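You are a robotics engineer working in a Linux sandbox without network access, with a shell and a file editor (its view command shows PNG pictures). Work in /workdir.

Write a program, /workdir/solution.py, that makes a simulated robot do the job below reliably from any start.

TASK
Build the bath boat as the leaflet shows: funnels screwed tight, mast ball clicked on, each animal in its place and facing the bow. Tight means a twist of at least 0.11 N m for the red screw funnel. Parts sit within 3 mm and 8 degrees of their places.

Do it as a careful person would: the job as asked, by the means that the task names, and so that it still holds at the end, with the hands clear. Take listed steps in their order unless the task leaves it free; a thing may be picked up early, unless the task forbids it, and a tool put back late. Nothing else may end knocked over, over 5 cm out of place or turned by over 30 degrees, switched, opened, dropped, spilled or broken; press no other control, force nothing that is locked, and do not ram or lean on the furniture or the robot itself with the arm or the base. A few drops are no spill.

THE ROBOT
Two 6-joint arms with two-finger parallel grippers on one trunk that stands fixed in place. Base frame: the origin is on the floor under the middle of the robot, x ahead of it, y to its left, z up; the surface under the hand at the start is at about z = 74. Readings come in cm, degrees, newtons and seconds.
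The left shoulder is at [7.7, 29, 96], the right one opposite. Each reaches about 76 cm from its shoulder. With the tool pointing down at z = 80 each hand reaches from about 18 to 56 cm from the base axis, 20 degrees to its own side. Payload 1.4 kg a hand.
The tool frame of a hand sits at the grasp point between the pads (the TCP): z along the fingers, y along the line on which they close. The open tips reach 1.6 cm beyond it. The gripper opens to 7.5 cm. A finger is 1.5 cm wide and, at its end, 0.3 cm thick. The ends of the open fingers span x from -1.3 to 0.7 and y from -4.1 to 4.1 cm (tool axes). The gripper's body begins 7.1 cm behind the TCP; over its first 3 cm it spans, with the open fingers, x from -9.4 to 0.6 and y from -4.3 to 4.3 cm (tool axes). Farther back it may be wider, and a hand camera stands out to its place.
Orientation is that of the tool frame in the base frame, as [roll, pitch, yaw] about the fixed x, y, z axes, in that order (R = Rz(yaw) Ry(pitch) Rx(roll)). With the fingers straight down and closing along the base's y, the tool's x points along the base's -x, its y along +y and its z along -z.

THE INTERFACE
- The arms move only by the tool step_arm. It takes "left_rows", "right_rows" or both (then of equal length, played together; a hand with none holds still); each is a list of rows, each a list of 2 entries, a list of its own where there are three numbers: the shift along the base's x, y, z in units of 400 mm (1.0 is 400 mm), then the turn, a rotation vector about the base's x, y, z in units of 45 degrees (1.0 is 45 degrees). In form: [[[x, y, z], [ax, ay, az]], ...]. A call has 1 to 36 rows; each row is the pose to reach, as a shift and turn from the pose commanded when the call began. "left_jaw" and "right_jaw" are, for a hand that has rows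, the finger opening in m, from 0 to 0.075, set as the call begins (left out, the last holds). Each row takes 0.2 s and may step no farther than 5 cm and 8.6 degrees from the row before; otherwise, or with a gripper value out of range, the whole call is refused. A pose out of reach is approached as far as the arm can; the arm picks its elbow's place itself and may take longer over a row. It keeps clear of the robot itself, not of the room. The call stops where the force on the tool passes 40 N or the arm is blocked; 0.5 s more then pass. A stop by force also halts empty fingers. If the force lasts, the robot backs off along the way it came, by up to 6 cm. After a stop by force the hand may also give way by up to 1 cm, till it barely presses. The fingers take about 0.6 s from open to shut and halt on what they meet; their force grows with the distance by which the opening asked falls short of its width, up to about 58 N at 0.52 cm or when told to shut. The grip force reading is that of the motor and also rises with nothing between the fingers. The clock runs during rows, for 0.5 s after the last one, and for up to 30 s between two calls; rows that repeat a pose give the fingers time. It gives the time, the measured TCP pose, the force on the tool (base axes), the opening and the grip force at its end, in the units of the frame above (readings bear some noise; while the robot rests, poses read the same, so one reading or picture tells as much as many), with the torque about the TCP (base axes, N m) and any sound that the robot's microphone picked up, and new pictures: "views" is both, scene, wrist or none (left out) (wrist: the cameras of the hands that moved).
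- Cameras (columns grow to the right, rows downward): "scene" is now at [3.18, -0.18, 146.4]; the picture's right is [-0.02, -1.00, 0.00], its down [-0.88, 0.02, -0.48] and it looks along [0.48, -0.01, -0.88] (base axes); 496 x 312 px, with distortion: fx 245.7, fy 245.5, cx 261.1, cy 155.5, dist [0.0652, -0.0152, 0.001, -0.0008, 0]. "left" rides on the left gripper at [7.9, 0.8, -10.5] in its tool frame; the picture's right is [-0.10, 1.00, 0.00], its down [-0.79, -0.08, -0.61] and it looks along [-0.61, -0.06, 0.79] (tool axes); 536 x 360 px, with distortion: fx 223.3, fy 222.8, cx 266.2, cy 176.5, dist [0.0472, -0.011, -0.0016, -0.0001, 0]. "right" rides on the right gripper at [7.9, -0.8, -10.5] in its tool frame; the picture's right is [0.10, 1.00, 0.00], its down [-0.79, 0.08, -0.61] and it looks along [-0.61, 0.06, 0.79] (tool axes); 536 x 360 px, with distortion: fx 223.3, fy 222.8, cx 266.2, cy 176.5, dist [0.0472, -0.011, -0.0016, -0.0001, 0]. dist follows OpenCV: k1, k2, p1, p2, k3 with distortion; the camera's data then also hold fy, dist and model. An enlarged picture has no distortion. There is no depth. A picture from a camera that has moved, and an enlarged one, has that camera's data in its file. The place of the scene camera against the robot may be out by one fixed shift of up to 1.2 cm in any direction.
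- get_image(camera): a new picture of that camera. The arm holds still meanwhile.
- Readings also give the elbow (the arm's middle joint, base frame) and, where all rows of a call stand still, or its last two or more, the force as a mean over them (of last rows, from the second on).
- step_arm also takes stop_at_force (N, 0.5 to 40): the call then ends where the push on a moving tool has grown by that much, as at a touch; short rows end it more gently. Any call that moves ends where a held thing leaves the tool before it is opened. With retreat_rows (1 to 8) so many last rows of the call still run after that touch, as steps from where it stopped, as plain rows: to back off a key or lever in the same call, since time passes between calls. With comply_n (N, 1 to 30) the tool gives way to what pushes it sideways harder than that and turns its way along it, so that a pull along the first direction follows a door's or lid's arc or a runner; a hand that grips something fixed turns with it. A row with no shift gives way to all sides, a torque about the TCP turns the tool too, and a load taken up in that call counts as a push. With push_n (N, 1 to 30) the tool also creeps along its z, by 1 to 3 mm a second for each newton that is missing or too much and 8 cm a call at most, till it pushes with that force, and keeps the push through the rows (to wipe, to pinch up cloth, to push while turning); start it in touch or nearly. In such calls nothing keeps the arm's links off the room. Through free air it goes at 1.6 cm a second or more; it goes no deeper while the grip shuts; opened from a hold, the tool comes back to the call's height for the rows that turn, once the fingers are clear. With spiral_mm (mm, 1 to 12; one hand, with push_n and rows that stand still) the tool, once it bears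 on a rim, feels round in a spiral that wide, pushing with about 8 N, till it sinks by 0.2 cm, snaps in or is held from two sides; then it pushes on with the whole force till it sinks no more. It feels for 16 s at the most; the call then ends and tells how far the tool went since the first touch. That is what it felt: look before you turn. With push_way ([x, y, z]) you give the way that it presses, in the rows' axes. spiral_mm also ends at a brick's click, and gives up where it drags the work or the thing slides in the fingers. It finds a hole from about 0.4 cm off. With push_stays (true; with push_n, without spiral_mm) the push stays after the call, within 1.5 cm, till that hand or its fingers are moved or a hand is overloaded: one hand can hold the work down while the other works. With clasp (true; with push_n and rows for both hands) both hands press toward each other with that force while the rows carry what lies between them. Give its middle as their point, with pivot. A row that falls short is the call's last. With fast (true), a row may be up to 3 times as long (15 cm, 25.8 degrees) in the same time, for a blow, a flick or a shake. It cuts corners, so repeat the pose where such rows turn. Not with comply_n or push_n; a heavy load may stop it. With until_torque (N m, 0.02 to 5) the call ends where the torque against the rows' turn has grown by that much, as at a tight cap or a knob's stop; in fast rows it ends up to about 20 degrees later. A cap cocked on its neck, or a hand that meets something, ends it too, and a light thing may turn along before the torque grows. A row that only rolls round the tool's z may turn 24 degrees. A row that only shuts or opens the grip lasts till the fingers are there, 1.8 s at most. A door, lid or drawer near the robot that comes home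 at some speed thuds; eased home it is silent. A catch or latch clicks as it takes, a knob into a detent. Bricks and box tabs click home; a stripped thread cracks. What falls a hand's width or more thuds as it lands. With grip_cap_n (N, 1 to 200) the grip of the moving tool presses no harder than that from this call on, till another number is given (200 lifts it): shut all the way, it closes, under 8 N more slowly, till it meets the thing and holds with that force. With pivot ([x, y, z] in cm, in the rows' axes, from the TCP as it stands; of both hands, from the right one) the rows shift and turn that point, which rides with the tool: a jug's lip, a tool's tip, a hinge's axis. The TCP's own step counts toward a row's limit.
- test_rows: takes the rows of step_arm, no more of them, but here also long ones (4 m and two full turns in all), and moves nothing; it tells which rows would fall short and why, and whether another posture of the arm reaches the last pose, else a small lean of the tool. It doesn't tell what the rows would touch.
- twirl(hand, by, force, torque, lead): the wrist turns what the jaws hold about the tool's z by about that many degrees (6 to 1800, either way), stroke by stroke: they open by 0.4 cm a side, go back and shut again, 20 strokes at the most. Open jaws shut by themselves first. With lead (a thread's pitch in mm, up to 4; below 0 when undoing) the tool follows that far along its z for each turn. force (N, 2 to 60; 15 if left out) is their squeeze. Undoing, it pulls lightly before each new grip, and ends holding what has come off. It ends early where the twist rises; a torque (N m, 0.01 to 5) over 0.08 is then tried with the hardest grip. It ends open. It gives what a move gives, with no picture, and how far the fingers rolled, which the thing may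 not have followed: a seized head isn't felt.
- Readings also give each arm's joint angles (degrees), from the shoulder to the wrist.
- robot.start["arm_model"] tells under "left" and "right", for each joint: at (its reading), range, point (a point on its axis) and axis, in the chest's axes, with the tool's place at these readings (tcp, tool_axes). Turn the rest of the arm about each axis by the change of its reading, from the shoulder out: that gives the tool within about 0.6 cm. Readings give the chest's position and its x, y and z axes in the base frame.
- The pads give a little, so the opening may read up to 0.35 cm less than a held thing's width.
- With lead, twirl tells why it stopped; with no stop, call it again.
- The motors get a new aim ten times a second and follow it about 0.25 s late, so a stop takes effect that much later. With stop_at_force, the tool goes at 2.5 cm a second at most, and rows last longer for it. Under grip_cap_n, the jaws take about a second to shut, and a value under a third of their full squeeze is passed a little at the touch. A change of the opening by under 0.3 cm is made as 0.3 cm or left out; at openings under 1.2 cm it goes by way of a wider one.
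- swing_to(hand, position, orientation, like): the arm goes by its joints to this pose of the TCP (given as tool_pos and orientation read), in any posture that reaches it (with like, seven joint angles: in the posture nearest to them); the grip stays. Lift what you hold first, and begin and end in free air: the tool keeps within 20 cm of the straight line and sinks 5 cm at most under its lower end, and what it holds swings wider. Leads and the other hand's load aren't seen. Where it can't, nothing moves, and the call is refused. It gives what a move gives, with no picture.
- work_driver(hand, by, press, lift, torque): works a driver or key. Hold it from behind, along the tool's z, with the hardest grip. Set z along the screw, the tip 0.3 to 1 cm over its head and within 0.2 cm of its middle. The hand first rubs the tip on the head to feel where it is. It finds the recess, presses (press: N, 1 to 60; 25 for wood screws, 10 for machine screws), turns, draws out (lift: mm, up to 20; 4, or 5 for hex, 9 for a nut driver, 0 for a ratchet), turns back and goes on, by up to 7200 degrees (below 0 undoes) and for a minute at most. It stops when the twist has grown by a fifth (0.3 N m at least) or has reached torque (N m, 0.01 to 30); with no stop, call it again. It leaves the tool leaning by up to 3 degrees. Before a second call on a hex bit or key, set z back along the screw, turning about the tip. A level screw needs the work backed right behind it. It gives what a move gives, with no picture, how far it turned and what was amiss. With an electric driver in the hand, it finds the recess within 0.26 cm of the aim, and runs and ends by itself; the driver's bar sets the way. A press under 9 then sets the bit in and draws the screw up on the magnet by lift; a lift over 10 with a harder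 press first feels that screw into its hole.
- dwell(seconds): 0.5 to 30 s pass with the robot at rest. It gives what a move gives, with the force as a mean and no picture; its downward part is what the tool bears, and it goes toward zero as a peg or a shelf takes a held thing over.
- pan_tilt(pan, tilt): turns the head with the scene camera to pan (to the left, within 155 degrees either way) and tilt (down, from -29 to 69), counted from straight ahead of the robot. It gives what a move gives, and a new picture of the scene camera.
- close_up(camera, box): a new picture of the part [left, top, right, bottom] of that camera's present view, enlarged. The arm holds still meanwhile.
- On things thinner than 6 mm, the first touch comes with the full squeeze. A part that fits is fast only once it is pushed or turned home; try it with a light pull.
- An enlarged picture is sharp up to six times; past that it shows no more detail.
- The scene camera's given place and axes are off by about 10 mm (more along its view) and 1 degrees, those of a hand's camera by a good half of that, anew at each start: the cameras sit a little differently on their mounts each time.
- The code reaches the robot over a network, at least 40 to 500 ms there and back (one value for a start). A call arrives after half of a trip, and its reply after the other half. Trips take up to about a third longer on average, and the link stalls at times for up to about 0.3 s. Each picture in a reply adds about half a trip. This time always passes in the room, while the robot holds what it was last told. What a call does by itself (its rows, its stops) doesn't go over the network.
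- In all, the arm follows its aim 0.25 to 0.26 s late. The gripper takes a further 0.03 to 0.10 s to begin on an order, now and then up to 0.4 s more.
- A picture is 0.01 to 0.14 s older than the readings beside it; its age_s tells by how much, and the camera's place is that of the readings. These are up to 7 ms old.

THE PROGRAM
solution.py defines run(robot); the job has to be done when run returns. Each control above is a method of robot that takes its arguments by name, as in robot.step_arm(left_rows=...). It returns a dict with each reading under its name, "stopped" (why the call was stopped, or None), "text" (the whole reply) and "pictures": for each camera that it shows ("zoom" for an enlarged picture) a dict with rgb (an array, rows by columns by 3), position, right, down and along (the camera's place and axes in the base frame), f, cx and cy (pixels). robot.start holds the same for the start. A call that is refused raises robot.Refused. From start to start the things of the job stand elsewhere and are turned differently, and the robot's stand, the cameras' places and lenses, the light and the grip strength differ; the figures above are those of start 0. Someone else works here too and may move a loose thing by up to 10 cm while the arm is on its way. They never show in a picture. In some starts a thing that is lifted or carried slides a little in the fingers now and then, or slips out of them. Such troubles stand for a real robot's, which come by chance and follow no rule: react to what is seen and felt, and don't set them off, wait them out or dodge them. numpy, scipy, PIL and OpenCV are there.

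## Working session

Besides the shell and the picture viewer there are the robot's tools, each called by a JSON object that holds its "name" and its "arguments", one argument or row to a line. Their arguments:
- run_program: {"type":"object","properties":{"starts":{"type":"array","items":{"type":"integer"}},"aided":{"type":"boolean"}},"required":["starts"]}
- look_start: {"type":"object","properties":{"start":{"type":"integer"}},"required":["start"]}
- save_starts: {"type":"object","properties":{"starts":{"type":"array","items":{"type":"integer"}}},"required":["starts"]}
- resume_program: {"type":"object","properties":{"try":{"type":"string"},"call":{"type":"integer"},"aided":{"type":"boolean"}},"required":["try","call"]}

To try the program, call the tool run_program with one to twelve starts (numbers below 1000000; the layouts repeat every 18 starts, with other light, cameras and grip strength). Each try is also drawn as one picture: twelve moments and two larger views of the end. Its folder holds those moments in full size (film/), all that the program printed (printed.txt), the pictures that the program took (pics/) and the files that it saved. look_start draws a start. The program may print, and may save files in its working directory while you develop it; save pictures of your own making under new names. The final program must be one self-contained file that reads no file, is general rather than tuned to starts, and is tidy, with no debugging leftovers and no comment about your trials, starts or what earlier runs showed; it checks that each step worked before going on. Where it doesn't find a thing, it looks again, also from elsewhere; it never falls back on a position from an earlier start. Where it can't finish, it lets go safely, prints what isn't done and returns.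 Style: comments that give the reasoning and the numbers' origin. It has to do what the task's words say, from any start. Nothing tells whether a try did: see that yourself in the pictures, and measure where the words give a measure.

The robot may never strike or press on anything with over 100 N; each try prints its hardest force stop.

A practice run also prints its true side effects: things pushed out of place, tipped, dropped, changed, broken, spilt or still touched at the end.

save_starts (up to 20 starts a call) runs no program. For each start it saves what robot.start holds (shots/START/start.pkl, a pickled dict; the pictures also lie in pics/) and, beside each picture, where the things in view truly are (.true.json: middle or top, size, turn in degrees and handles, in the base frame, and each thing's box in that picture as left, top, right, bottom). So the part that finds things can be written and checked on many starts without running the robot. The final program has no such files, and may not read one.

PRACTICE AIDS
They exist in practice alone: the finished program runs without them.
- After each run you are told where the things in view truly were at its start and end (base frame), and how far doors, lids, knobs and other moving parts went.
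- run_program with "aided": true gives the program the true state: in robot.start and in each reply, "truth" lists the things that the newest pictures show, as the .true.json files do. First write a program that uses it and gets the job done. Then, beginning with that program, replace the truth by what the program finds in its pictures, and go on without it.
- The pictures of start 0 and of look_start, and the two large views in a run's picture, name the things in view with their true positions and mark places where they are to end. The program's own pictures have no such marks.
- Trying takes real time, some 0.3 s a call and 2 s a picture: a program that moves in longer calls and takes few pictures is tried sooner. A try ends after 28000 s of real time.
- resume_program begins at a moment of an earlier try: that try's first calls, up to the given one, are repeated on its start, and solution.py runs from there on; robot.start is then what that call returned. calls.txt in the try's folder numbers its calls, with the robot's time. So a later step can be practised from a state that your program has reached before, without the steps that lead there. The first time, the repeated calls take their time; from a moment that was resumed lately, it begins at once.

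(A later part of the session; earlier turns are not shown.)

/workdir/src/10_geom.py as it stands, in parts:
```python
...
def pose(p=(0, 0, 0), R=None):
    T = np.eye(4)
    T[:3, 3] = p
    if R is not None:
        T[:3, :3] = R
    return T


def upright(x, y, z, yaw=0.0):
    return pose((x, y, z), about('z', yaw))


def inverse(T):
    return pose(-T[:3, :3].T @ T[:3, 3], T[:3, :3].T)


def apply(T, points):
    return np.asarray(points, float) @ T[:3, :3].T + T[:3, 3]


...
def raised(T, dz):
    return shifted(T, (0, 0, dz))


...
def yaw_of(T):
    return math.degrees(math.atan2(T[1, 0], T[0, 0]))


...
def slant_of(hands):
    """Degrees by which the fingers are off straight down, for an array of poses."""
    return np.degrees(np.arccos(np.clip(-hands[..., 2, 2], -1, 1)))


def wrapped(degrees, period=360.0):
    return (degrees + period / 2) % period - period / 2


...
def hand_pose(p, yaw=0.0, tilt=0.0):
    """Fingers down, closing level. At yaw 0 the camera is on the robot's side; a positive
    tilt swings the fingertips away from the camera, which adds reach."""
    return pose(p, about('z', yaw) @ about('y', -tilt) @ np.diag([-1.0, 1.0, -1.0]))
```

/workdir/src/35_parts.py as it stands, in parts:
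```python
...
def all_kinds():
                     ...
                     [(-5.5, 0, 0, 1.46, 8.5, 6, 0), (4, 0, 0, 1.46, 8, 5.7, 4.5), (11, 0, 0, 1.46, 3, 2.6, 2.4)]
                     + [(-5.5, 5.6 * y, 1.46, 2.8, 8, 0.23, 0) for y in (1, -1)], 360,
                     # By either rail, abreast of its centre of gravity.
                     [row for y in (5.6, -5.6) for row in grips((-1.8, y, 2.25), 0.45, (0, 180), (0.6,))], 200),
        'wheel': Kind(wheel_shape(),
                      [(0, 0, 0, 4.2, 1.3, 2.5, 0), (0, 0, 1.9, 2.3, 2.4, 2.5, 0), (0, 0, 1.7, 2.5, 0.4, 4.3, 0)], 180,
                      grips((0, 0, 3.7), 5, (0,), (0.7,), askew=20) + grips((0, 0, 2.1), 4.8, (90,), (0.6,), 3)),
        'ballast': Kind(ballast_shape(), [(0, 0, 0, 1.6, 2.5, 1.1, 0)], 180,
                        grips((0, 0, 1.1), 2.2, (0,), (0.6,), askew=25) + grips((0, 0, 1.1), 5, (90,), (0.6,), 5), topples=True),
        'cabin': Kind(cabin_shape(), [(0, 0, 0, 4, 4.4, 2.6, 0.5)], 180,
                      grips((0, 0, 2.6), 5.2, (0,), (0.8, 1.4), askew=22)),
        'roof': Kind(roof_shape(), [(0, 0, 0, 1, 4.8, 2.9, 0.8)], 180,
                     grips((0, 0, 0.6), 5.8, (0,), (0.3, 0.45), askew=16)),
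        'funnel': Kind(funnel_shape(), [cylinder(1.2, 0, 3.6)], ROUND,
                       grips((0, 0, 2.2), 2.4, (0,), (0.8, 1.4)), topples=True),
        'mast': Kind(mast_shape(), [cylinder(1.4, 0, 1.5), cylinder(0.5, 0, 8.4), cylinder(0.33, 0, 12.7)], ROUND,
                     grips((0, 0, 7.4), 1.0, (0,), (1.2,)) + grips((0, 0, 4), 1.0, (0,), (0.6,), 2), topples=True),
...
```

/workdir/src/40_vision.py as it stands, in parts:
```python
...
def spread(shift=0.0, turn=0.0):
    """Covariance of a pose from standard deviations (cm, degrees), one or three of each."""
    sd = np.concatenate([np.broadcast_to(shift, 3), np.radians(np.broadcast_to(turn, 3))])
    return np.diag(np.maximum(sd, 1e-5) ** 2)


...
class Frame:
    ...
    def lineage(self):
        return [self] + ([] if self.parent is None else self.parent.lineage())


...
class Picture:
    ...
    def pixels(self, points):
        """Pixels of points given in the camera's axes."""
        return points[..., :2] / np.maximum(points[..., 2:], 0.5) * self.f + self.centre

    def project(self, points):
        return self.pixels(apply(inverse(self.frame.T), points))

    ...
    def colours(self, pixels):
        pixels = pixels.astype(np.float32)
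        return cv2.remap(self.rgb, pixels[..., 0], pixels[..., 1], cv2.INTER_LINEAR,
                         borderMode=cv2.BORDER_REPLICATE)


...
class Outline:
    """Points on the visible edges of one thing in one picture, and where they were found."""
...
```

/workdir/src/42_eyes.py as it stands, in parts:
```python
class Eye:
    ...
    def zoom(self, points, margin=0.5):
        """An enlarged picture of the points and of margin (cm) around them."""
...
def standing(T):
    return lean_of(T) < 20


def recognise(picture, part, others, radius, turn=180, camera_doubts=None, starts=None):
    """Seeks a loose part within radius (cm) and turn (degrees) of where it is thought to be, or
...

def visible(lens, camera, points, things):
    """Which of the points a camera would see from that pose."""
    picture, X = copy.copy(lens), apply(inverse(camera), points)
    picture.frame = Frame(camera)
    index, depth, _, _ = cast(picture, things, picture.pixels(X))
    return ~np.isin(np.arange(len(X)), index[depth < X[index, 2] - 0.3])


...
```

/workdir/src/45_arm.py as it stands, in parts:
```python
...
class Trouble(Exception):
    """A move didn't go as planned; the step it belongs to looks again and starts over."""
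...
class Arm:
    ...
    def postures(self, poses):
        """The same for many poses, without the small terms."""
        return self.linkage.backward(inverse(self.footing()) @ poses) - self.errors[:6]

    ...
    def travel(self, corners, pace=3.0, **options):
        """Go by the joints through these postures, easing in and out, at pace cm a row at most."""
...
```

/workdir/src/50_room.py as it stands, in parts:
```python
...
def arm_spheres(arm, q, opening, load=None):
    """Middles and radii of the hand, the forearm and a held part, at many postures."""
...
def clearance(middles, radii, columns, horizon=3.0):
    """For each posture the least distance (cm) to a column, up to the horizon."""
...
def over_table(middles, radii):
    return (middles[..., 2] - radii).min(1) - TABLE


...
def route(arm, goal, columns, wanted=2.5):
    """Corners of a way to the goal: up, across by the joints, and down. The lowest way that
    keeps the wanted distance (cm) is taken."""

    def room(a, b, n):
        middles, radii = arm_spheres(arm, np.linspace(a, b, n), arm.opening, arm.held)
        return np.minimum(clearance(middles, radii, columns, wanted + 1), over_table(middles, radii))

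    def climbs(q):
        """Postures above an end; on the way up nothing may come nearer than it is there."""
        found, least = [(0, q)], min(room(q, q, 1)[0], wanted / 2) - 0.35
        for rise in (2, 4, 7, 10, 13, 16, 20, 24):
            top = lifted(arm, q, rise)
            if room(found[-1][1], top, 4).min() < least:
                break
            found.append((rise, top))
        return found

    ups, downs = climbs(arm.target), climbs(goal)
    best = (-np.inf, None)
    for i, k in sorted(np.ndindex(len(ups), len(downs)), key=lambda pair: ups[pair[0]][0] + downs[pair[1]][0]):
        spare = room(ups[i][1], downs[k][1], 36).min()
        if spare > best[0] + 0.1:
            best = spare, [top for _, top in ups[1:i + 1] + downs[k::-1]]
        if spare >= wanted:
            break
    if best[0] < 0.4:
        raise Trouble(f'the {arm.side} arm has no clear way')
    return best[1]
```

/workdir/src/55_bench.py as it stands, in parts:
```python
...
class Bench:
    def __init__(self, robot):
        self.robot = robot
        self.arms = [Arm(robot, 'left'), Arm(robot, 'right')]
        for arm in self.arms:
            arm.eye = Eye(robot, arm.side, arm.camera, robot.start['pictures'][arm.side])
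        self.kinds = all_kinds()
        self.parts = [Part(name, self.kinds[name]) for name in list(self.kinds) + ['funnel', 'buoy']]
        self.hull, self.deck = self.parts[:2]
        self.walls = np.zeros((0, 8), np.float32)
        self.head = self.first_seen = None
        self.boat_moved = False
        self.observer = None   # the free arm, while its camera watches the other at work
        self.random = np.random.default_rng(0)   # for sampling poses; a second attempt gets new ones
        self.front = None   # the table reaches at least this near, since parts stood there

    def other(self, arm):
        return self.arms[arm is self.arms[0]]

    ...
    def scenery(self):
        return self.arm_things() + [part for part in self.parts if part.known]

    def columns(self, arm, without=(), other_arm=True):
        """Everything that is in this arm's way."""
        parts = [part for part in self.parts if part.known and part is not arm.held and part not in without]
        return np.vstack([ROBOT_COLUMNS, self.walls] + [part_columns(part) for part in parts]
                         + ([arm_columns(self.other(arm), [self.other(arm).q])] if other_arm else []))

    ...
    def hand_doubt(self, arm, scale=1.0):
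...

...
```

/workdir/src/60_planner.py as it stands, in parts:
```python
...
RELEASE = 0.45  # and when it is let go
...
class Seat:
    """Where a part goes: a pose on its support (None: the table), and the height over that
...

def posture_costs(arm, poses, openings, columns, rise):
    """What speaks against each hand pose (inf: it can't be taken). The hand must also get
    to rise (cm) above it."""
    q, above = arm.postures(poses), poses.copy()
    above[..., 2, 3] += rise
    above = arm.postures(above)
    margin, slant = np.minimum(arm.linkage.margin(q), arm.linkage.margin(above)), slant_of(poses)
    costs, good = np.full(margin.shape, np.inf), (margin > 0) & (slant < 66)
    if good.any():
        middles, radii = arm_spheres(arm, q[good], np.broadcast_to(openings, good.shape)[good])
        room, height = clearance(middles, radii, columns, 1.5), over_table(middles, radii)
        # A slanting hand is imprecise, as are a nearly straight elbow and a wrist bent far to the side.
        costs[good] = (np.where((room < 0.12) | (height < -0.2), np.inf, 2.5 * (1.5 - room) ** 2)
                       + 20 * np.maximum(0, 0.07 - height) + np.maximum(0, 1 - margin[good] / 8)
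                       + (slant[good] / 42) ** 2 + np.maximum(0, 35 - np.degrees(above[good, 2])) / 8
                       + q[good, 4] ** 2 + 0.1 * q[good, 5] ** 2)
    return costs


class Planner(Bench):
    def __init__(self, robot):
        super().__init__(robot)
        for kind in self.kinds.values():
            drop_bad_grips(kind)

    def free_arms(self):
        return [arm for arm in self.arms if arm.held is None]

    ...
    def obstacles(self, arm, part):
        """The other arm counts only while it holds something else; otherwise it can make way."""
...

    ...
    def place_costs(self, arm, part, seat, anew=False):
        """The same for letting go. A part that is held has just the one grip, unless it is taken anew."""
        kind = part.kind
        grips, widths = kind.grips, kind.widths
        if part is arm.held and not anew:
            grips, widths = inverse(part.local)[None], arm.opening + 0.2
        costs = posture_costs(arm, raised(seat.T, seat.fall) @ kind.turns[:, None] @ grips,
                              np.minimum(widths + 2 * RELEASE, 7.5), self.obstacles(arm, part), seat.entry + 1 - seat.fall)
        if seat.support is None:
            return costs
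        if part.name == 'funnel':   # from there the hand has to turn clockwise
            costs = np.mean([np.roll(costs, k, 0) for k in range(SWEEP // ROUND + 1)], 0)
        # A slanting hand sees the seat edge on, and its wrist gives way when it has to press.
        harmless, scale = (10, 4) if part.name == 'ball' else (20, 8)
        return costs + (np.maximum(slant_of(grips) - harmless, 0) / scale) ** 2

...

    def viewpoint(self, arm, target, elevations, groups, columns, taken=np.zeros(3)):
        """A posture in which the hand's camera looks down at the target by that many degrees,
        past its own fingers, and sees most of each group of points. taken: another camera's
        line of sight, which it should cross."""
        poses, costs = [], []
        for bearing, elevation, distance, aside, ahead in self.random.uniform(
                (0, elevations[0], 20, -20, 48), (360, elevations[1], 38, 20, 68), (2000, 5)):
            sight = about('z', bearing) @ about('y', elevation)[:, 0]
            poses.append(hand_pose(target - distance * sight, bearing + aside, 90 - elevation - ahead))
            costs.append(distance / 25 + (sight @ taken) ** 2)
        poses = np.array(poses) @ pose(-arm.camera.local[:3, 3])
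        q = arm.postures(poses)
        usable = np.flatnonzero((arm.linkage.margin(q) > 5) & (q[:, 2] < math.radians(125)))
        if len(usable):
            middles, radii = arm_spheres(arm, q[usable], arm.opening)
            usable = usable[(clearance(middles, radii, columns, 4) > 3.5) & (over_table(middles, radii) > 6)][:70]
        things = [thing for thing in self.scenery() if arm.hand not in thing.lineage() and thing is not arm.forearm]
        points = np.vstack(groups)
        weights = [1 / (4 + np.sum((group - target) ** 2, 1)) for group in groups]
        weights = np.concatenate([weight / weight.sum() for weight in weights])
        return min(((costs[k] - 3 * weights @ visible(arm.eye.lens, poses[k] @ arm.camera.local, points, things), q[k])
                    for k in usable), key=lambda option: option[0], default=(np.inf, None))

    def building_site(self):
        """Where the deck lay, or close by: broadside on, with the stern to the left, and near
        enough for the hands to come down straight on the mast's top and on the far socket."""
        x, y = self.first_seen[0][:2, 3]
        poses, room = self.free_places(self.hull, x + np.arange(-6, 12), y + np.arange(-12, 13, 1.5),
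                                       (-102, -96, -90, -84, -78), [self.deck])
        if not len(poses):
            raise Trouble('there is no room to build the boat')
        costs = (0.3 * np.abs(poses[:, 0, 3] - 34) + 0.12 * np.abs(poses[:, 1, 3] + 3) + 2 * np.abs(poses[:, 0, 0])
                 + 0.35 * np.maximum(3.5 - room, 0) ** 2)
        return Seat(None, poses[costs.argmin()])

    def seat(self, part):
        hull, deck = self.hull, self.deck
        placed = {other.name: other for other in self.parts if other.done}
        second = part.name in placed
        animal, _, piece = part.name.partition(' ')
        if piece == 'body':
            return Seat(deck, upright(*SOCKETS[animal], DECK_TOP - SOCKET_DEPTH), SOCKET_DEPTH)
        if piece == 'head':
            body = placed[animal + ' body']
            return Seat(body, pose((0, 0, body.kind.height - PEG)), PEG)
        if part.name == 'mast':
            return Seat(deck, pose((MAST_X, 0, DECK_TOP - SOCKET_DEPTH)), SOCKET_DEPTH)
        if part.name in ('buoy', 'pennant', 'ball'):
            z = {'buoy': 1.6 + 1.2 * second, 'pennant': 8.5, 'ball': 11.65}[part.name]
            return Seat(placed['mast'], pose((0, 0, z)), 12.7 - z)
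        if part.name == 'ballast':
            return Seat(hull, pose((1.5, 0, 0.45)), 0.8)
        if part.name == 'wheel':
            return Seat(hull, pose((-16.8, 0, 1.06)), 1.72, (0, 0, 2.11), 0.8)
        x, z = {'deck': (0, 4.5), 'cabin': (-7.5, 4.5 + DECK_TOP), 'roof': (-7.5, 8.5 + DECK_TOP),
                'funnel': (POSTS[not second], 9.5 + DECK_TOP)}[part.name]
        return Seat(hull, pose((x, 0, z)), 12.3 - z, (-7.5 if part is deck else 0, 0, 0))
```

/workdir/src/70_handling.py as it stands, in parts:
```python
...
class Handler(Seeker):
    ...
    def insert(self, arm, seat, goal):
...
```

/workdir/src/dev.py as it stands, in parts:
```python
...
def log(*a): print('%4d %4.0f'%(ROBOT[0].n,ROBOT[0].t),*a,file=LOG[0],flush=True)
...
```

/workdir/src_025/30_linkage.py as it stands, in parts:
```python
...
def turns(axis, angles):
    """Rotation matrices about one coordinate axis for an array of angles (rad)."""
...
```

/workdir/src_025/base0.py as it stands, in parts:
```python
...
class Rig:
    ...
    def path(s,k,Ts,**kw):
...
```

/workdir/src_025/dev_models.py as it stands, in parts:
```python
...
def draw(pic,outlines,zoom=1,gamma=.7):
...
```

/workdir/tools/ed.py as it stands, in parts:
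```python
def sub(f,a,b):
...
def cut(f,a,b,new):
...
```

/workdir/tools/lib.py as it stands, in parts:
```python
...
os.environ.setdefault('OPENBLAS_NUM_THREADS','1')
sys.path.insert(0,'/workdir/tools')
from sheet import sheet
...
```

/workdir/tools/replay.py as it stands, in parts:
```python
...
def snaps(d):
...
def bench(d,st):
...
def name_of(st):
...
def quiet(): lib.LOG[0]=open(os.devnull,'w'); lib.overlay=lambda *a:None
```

View /workdir/pics/a.png

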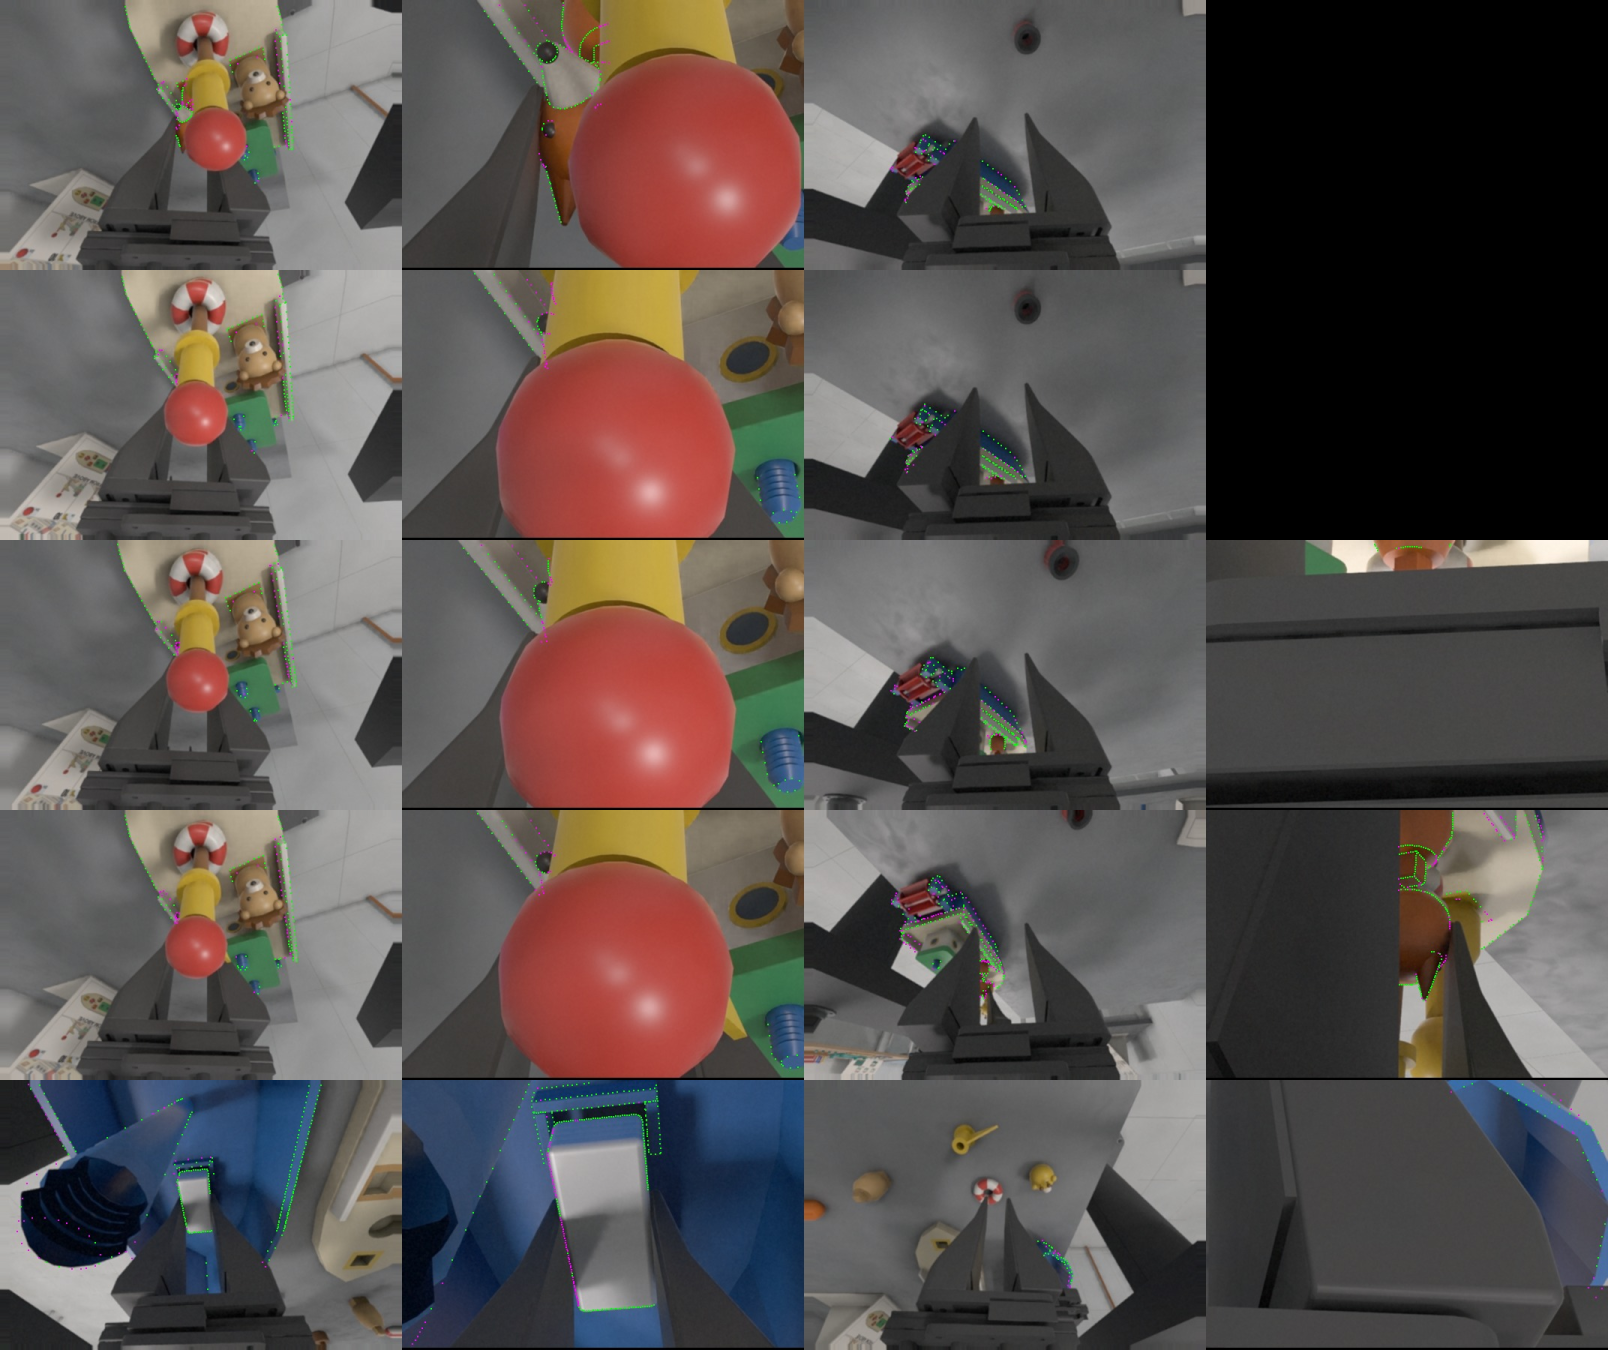

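```bash
cd /workdir && cat tools/ed.py && cat > /tmp/e1.py <<'E'
import sys; sys.path.insert(0,'/workdir/tools')
from ed import *
cut('src/60_planner.py',"    def viewpoint(self","    def building_site(self",'''    def viewpoint(self, arm, target, elevations, groups, columns, taken=np.zeros(3)):
        """A posture in which the hand's camera looks down at the target by that many degrees and
        sees most of each group of points. taken: another camera's line of sight, to be crossed."""
        bearing, elevation, distance, aside, ahead = self.random.uniform(
            (0, elevations[0], 20, -40, 0), (360, elevations[1], 38, 40, 30), (3000, 5)).T
        sights = (turns(2, np.radians(bearing)) @ turns(1, np.radians(elevation)))[:, :, 0]
        poses = np.array([hand_pose(*row) for row in zip(target - distance[:, None] * sights, bearing + aside,
                                                         90 - elevation - ahead)]) @ pose(-arm.camera.local[:3, 3])
        cameras, q = poses @ arm.camera.local, arm.postures(poses)
        # Only the top third of the picture is free of the hand's own fingers.
        u, v = (arm.eye.lens.pixels(np.einsum('nij,ni->nj', cameras[:, :3, :3], sights)) / arm.eye.lens.size).T
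        usable = np.flatnonzero((np.abs(u - 0.5) < 0.33) & (np.abs(v - 0.22) < 0.1) & (arm.linkage.margin(q) > 5)
                                & (q[:, 2] < math.radians(125)))
        if len(usable):
            middles, radii = arm_spheres(arm, q[usable], arm.opening)
            usable = usable[(clearance(middles, radii, columns, 4) > 3.5) & (over_table(middles, radii) > 6)][:70]
        things = [thing for thing in self.scenery() if arm.hand not in thing.lineage() and thing is not arm.forearm]
        points = np.vstack(groups)
        weights = [1 / (4 + np.sum((group - target) ** 2, 1)) for group in groups]
        weights = np.concatenate([weight / weight.sum() for weight in weights])
        costs = {k: distance[k] / 25 + (sights[k] @ taken) ** 2 + 0.1 * q[k, 4] ** 2
                 - 3 * weights @ visible(arm.eye.lens, cameras[k], points, things) for k in usable}
        for k in sorted(costs, key=costs.get)[:8]:
            if route(arm, q[k], self.columns(arm, other_arm=self.other(arm).held is not None))[0] > 1.5:
                return costs[k], q[k]
        return np.inf, None

''')
sub('src/50_room.py','''    """Corners of a way to the goal: up, across by the joints, and down. The lowest way that
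    keeps the wanted distance (cm) is taken."""''','''    """A way to the goal: up, across by the joints, and down. The lowest way that keeps the
    wanted distance (cm) is taken. Gives the distance that it keeps, and its corners."""''')
sub('src/50_room.py','''    if best[0] < 0.4:
        raise Trouble(f'the {arm.side} arm has no clear way')
    return best[1]''','''    return best''')
sub('src/55_bench.py','''            self.observer = None
            arm.travel(route(arm, q, self.columns(arm), wanted), 2.2 if arm.held else 3.2)''','''            room, corners = route(arm, q, self.columns(arm), wanted)
            if room < 0.4:
                raise Trouble(f'the {arm.side} arm has no clear way')
            self.observer = None
            arm.travel(corners, 2.2 if arm.held else 3.2)''')
cut('src/60_planner.py','def posture_costs(','class Planner','''def posture_costs(arm, poses, openings, columns, rise, least=0.2):
    """What speaks against each hand pose (inf: it can't be taken). The hand must also get
    to rise (cm) above it, and keep the least distance from everything."""
    q, above = arm.postures(poses), poses.copy()
    above[..., 2, 3] += rise
    above = arm.postures(above)
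    margin, slant = np.minimum(arm.linkage.margin(q), arm.linkage.margin(above)), slant_of(poses)
    costs, good = np.full(margin.shape, np.inf), (margin > 5 * least) & (slant < 68 - 10 * least)
    if good.any():
        middles, radii = arm_spheres(arm, q[good], np.broadcast_to(openings, good.shape)[good])
        room, height = clearance(middles, radii, columns, 1.5), over_table(middles, radii)
        sight = np.linspace(arm.camera.local[:3, 3], (0, 0, 0), 10)[1:-2] @ poses[good, :3, :3].transpose(0, 2, 1)
        view = clearance((sight + poses[good, None, :3, 3]).astype(np.float32), np.zeros(7, np.float32), columns, 0.8)
        # A slanting hand is imprecise, as are a nearly straight elbow and a wrist bent far to the side.
        costs[good] = (np.where((room < least) | (height < least - 0.4), np.inf, 2.5 * (1.5 - room) ** 2)
                       + 20 * np.maximum(0, 0.07 - height) + np.maximum(0, 1 - margin[good] / 8) + 3 * (0.8 - view)
                       + (slant[good] / 42) ** 2 + np.maximum(0, 35 - np.degrees(above[good, 2])) / 8
                       + q[good, 4] ** 2 + 0.1 * q[good, 5] ** 2)
    return costs


''')
sub('src/60_planner.py','''        grips, widths = kind.grips, kind.widths
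        if part is arm.held and not anew:
            grips, widths = inverse(part.local)[None], arm.opening + 0.2
        costs = posture_costs(arm, raised(seat.T, seat.fall) @ kind.turns[:, None] @ grips,
                              np.minimum(widths + 2 * RELEASE, 7.5), self.obstacles(arm, part), seat.entry + 1 - seat.fall)''',
'''        grips, widths, least = kind.grips, kind.widths, 0.2
        if part is arm.held and not anew:   # the grip is never quite as planned
            grips, widths, least = inverse(part.local)[None], arm.opening + 0.2, 0.0
        costs = posture_costs(arm, raised(seat.T, seat.fall) @ kind.turns[:, None] @ grips, np.minimum(widths + 2 * RELEASE, 7.5),
                              self.obstacles(arm, part), seat.entry + 1 - seat.fall, least)''')
sub('src/60_planner.py',"return Seat(hull, pose((1.5, 0, 0.45)), 0.8)","return Seat(hull, pose((1.5, 0, 0.45)), 0.8, fall=0.25)")
sub('src/35_parts.py',"grips((0, 0, 1.1), 2.2, (0,), (0.6,), askew=25) + grips((0, 0, 1.1), 5, (90,), (0.6,), 5), topples=True)",
 "grips((0, 0, 1.3), 2.2, (0,), (0.55,), askew=25) + grips((0, 0, 1.3), 5, (90,), (0.55,), 1), topples=True)")
E
python /tmp/e1.py && grep -n "def turns" -A12 src/10_geom.py && grep -n "def slant_of" -A5 src/*.py; cat tools/lib.py
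```

```text
def sub(f,a,b):
    f='/workdir/src/'+f; s=open(f).read(); assert s.count(a)>=1,(f,a); open(f,'w').write(s.replace(a,b))
def cut(f,a,b,new):
    f='/workdir/src/'+f; s=open(f).read(); i=s.index(a); k=s.index(b,i) if b else len(s); open(f,'w').write(s[:i]+new+s[k:])
import sys,pickle,json,time,glob,os
os.environ.setdefault('OPENBLAS_NUM_THREADS','1')
sys.path.insert(0,'/workdir/tools')
from sheet import sheet
for f in sorted(glob.glob('/workdir/src/[0-9][0-9]_*.py')): exec(compile(open(f).read(),f,'exec'))
np.set_printoptions(precision=2,suppress=True,linewidth=170)
def read(r,s):
    a,b,c=r[s+'_orientation']; return pose(r[s+'_tool_pos'],about('z',c)@about('y',b)@about('x',a))
def truth(n):
    th={}
    for c in ['scene','left','right']:
        for t in json.load(open(f'/workdir/shots/{n}/pics/000_{c}.true.json'))['things']: th[(t['name'],tuple(t['centre']))]=t
    return list(th.values())
NAMES={'blue boat hull':'hull','steel ballast bar':'ballast','red paddle wheel':'wheel','cream boat deck':'deck','white boat cabin':'cabin','green cabin roof':'roof','brown boat mast':'mast','striped lifebuoy':'buoy','yellow pennant':'pennant','red screw funnel':'funnel','red mast ball':'ball'}
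OFFS={'hull':-2.25,'pennant':-1.4,'fox head':.5,'giraffe head':.4,'lion head':.15}
def true_pose(t):
    n=NAMES.get(t['name'],t['name']); return n,upright(t['centre'][0],t['centre'][1],74,t['yaw'])@pose((-OFFS.get(n,0),0,0))
def draw(pic,outlines,zoom=1,gamma=.7):
    im=(255*(np.clip(pic.rgb,0,255)/255)**gamma).astype(np.uint8)
    if zoom!=1: im=cv2.resize(im,None,fx=zoom,fy=zoom,interpolation=cv2.INTER_CUBIC)
    for o in outlines:
        if o.picture is not pic: continue
        px=pic.project(apply(o.thing.T,o.points)); r=o.residuals()[0]; ok=(abs(r)<2.5*o.tolerance())&(o.weight>.2)
        for (u,v),k in zip((px+.5)*zoom,ok):
            u,v=int(u),int(v); im[max(v-(zoom>1),0):v+1,max(u-(zoom>1),0):u+1]=(0,255,0) if k else (255,0,255)
    return imTraceback (most recent call last):
  File "/tmp/e1.py", line 3, in <module>
    cut('src/60_planner.py',"    def viewpoint(self","    def building_site(self",'''    def viewpoint(self, arm, target, elevations, groups, columns, taken=np.zeros(3)):
    ~~~^^^^^^^^^^^^^^^^^^^^^^^^^^^^^^^^^^^^^^^^^^^^^^^^^^^^^^^^^^^^^^^^^^^^^^^^^^^^^^^^^^^^^^^^^^^^^^^^^^^^^^^^^^^^^^^^^^^^^^^^^^^^^^^^^^^^^^^^^^^^^^^^^^^^^^^^^^^^^^^^^^^
            """A posture in which the hand's camera looks down at the target by that many degrees and
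            ^^^^^^^^^^^^^^^^^^^^^^^^^^^^^^^^^^^^^^^^^^^^^^^^^^^^^^^^^^^^^^^^^^^^^^^^^^^^^^^^^^^^^^^^^
    ...<24 lines>...
    
    
    ''')
    ^^^^
  File "/workdir/tools/ed.py", line 4, in cut
    f='/workdir/src/'+f; s=open(f).read(); i=s.index(a); k=s.index(b,i) if b else len(s); open(f,'w').write(s[:i]+new+s[k:])
                           ~~~~^^^
FileNotFoundError: [Errno 2] No such file or directory: '/workdir/src/src/60_planner.py'
```

```bash
cd /workdir && sed -i "s#'src/\([0-9]\)#'\1#g" /tmp/e1.py && python /tmp/e1.py && grep -n "def turns" -A12 src/10_geom.py && grep -n "def slant_of" -A5 src/*.py; ls runs/025_start19 | head -40 | tr '\n' ' '; grep -n "def table_views" -A22 tools/refine.py
```

```text
calls.txt ck01.pkl ck02.pkl ck05.pkl ck06.pkl ck07.pkl ck10.pkl ck13.pkl ck14.pkl ck15.pkl ck16.pkl ck17.pkl ck18.pkl ck19.pkl ck20.pkl film film.png fits log.txt pics printed.txt snaps.pkl solution.py 46:def table_views(runs,names,least=.38):
47-    """refind pictures of these parts, with the part as the program now places it"""
48-    obs=[]
49-    for d in runs:
50-        for st in snaps(d):
51-            if st['what']=='refind' and name_of(st) in names:
52-                B,(arm,part),_=bench(d,st)
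53-                if part.parent is not None: continue
54-                pic=arm.eye.zoom(part.points(),2); m=recognise(pic,part,B.scenery(),1.8,180,{arm.hand:B.hand_doubt(arm,1.5)+spread((0,0,.15))})
55-                if m<least: continue
56-                pic.frame=Frame(pic.frame.T); t=Frame(part.T,shape=part.shape)
57-                obs.append(dict(pics=[pic],part=t,doubts={t:spread((.3,.3,.12),(.3,.3,5))},others=frozen(B.arm_things()),arg=tuple(part.name.split()[:-1]),name=part.name))
58-    return obs
```

```bash
cd /workdir && grep -n "def turns" -A12 src/*.py && grep -n "def slant_of" -A5 src/*.py; cat > /tmp/e2.py <<'E'
import sys; sys.path.insert(0,'/workdir/tools')
from ed import *
sub('42_eyes.py','def visible(lens','''def square_up(picture, part, others):
    """From above, only the faint edges of its square peg tell how an animal's body is turned.
    They stand out from the grain once the steps are summed along each edge."""
    start, shape, scores = part.local, part.shape, {}
    straight = shape.sharp & (np.linalg.norm(np.diff(shape.vertices[shape.edges], axis=1)[:, 0], axis=1) > 0.6)
    shifts = np.stack(np.meshgrid(*[np.arange(-3, 4)] * 2), -1).reshape(-1, 1, 2)
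    for yaw in range(-45, 45, 3):
        part.local = start @ upright(0, 0, 0, yaw)
        outline = Outline(picture, part, [part] + [other for other in others if other is not part])
        members = outline.edge[:, None] == np.flatnonzero(straight)
        a, b = [np.log(picture.colours(outline.found + shifts + side * outline.normal).sum(-1) + 24) for side in (1.5, -1.5)]
        counts = members.sum(0)
        scores[yaw] = (np.tanh(np.abs((a - b) @ members) / (counts + 3) / 0.15) @ counts).max() / (counts.sum() + 40)
    part.local = start @ upright(0, 0, 0, max(scores, key=scores.get))
    return scores


def visible(lens''')
E
python /tmp/e2.py; cat > tools/t21.py <<'E'
from replay import *
quiet()
ims=[];k=0
for d in sorted(glob.glob('/workdir/runs/02[56]_*')):
    for st in snaps(d):
        if st['what']=='refind' and name_of(st).endswith('body'):
            B,(arm,part),_=bench(d,st)
            if part.parent is not None or not standing(part.T): continue
            pic=arm.eye.zoom(part.points(),2); m=recognise(pic,part,B.scenery(),1.8,180,{arm.hand:B.hand_doubt(arm,1.5)+spread((0,0,.15))})
            y0=yaw_of(part.T); t=time.time(); sc=square_up(pic,part,B.scenery()); v=np.array(list(sc.values())); y1=yaw_of(part.T)
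            far=np.abs(wrapped(np.array(list(sc))-max(sc,key=sc.get),90))>14
            print(k,d[-11:],st['n'],part.name,'%.2f %.0f -> %.0f  best %.2f other %.2f  %.1fs'%(m,wrapped(y0,90),wrapped(y1,90),v.max(),v[far].max(),time.time()-t))
            o=Outline(pic,part,B.scenery()); o.weight[:]=1
            c=pic.project(apply(part.T,part.kind.middle)).astype(int); im=draw(pic,[o]); im=np.pad(im,((130,130),(130,130),(0,0)))[c[1]+10:c[1]+250,c[0]+30:c[0]+230]
            ims.append(cv2.putText(im.copy(),str(k),(3,15),0,.5,(255,255,255))); k+=1
while len(ims)%9: ims.append(ims[0]*0)
cv2.imwrite('/workdir/pics/a.png',np.vstack([np.hstack(ims[k:k+9]) for k in range(0,len(ims),9)])[...,::-1])
E
python tools/t21.py
```

```text
src/30_linkage.py:5:def turns(axis, angles):
src/30_linkage.py-6-    """Rotation matrices about one coordinate axis for an array of angles (rad)."""
src/30_linkage.py-7-    c, s = np.cos(angles), np.sin(angles)
src/30_linkage.py-8-    R = np.zeros(np.shape(angles) + (3, 3))
src/30_linkage.py-9-    i, j = (axis + 1) % 3, (axis + 2) % 3
src/30_linkage.py-10-    R[..., axis, axis], R[..., i, i], R[..., j, j], R[..., i, j], R[..., j, i] = 1, c, c, -s, s
src/30_linkage.py-11-    return R
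src/30_linkage.py-12-
src/30_linkage.py-13-
src/30_linkage.py-14-class Linkage:
src/30_linkage.py-15-    """Closed-form kinematics, for whole arrays of poses. The joints (rad) are: azimuth, three
src/30_linkage.py-16-    pitches (0 is straight on), the wrist's sideways bend and its roll."""
src/30_linkage.py-17-
src/10_geom.py:82:def slant_of(hands):
src/10_geom.py-83-    """Degrees by which the fingers are off straight down, for an array of poses."""
src/10_geom.py-84-    return np.degrees(np.arccos(np.clip(-hands[..., 2, 2], -1, 1)))
src/10_geom.py-85-
src/10_geom.py-86-
src/10_geom.py-87-def wrapped(degrees, period=360.0):
0 025_start19 435 giraffe body 0.89 -3 -> -6  best 0.36 other 0.22  0.2s
1 025_start19 464 lion body 0.67 -42 -> -42  best 0.44 other 0.23  0.2s
2 025_start19 487 lion body 0.90 -15 -> -6  best 0.29 other 0.23  0.2s
3 025_start19 554 fox body 0.84 32 -> 32  best 0.39 other 0.19  0.2s
4 025_start23 414 giraffe body 0.79 -13 -> -13  best 0.32 other 0.22  0.2s
5 025_start23 436 giraffe body 0.81 13 -> 10  best 0.25 other 0.16  0.2s
6 025_start23 470 lion body 0.89 18 -> 15  best 0.35 other 0.21  0.2s
7 025_start23 499 fox body 0.76 -26 -> -23  best 0.31 other 0.23  0.2s
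8 025_start24 403 giraffe body 0.81 18 -> 18  best 0.44 other 0.26  0.1s
9 025_start24 432 lion body 0.89 -33 -> 3  best 0.29 other 0.26  0.2s
10 025_start24 477 fox body 0.60 -28 -> 11  best 0.47 other 0.32  0.1s
11 025_start24 481 fox body 0.73 11 -> 8  best 0.48 other 0.32  0.1s
12 025_start24 485 fox body 0.76 10 -> 10  best 0.48 other 0.27  0.1s
13 025_start24 507 fox body 0.85 15 -> 15  best 0.31 other 0.26  0.2s
14 025_start26 345 giraffe body 0.92 -44 -> 43  best 0.25 other 0.21  0.2s
15 025_start26 375 lion body 0.72 31 -> 28  best 0.37 other 0.19  0.2s
16 025_start26 398 lion body 0.88 -32 -> 43  best 0.28 other 0.22  0.2s
17 025_start26 446 fox body 0.82 30 -> 36  best 0.24 other 0.20  0.2s
18 025_start28 393 giraffe body 0.90 33 -> 33  best 0.32 other 0.21  0.2s
19 025_start28 422 lion body 0.72 -14 -> -14  best 0.40 other 0.18  0.2s
20 025_start28 445 lion body 0.82 15 -> -24  best 0.21 other 0.16  0.2s
21 025_start28 489 fox body 0.83 14 -> 14  best 0.40 other 0.19  0.2s
22 025_start32 367 giraffe body 0.90 -39 -> -39  best 0.33 other 0.18  0.1s
23 025_start32 397 lion body 0.89 -31 -> 20  best 0.32 other 0.26  0.2s
24 025_start32 430 fox body 0.70 -27 -> -6  best 0.32 other 0.21  0.2s
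25 026_start23 686 giraffe body 0.77 -14 -> -14  best 0.32 other 0.23  0.2s
26 026_start23 707 giraffe body 0.88 13 -> 10  best 0.24 other 0.19  0.2s
27 026_start23 749 lion body 0.91 26 -> 17  best 0.29 other 0.25  0.2s
28 026_start23 770 lion body 0.89 -6 -> -18  best 0.28 other 0.19  0.2s
29 026_start23 791 lion body 0.89 7 -> -2  best 0.34 other 0.25  0.2s
30 026_start23 836 lion body 0.85 -37 -> 14  best 0.20 other 0.15  0.2s
31 026_start23 841 lion body 0.87 0 -> 12  best 0.23 other 0.17  0.2s
32 026_start23 846 lion body 0.81 33 -> 15  best 0.17 other 0.14  0.2s
33 026_start23 851 lion body 0.89 14 -> 14  best 0.27 other 0.19  0.2s
34 026_start23 858 lion body 0.87 -10 -> 17  best 0.15 other 0.13  0.2s
35 026_start23 862 lion body 0.74 15 -> 15  best 0.41 other 0.26  0.1s
36 026_start24 687 giraffe body 0.85 18 -> 18  best 0.41 other 0.24  0.2s
37 026_start24 729 lion body 0.93 6 -> 6  best 0.32 other 0.24  0.2s
38 026_start24 760 lion body 0.92 -0 -> 3  best 0.28 other 0.20  0.2s
39 026_start24 822 fox body 0.58 -26 -> 10  best 0.53 other 0.40  0.1s
40 026_start24 826 fox body 0.78 10 -> 10  best 0.45 other 0.28  0.1s
41 026_start24 868 fox body 0.82 -26 -> -2  best 0.31 other 0.23  0.2s
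42 026_start24 872 fox body 0.77 19 -> -2  best 0.25 other 0.16  0.2s
43 026_start24 876 fox body 0.75 31 -> 4  best 0.27 other 0.21  0.2s
44 026_start24 897 fox body 0.75 25 -> -23  best 0.27 other 0.24  0.2s
45 026_start24 901 fox body 0.84 -18 -> -18  best 0.25 other 0.16  0.2s
46 026_start24 905 fox body 0.74 -40 -> -10  best 0.27 other 0.26  0.2s
47 026_start24 926 fox body 0.83 19 -> 13  best 0.29 other 0.24  0.2s
```

View /workdir/pics/a.png

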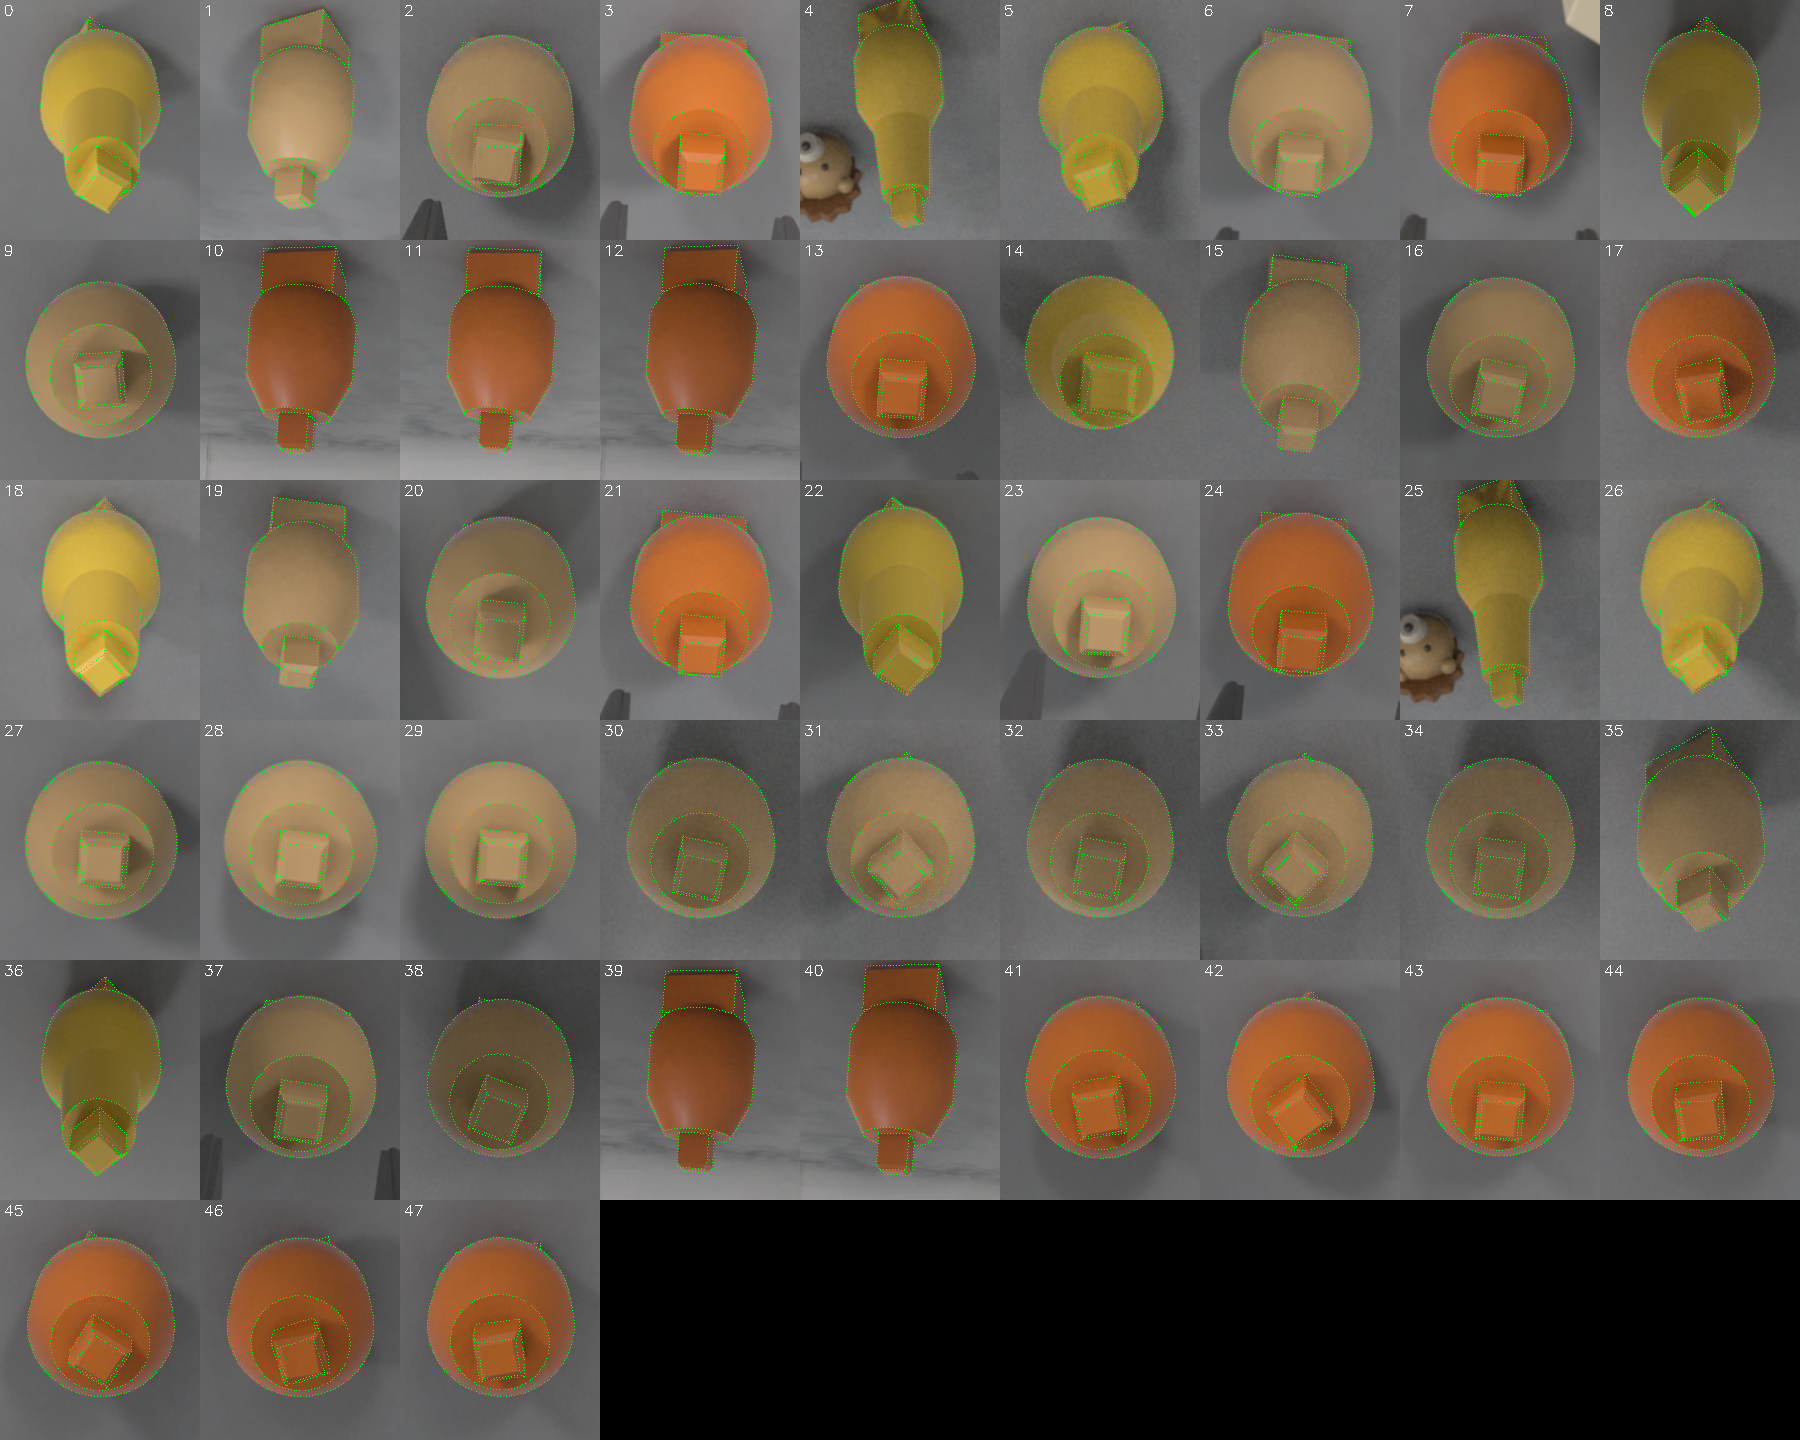

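```bash
cd /workdir && sed -i 's/np.arange(-3, 4)\] \* 2/np.arange(-5, 6)] * 2/' src/42_eyes.py && python tools/t21.py | awk '{print $1,$7,$9,$11,$13}' | tr '\n' ';'
```

```text
0 -3 -6 0.36 0.22;1 -42 -42 0.44 0.23;2 -15 -6 0.29 0.25;3 32 32 0.39 0.20;4 -13 -13 0.32 0.23;5 13 10 0.25 0.20;6 18 15 0.35 0.21;7 -26 -23 0.32 0.23;8 18 18 0.44 0.27;9 -33 3 0.29 0.27;10 -28 11 0.47 0.37;11 11 8 0.48 0.34;12 10 10 0.48 0.33;13 15 15 0.31 0.26;14 -44 43 0.25 0.21;15 31 28 0.37 0.22;16 -32 43 0.28 0.22;17 30 36 0.28 0.25;18 33 33 0.32 0.22;19 -14 -14 0.40 0.19;20 15 -24 0.21 0.17;21 14 14 0.40 0.22;22 -39 -39 0.33 0.19;23 -31 20 0.32 0.26;24 -27 -6 0.32 0.21;25 -14 -14 0.32 0.25;26 13 10 0.24 0.23;27 26 17 0.29 0.25;28 -6 -18 0.28 0.19;29 7 -5 0.36 0.24;30 -37 14 0.20 0.16;31 0 12 0.24 0.19;32 33 15 0.17 0.14;33 14 14 0.27 0.19;34 -10 17 0.16 0.13;35 15 15 0.41 0.26;36 18 18 0.41 0.25;37 6 6 0.32 0.24;38 -0 3 0.28 0.20;39 -26 10 0.53 0.40;40 10 10 0.45 0.36;41 -26 -2 0.31 0.23;42 19 -2 0.27 0.18;43 31 4 0.27 0.25;44 25 -23 0.27 0.24;45 -18 -18 0.25 0.17;46 -40 -10 0.27 0.26;47 19 13 0.29 0.25;
```

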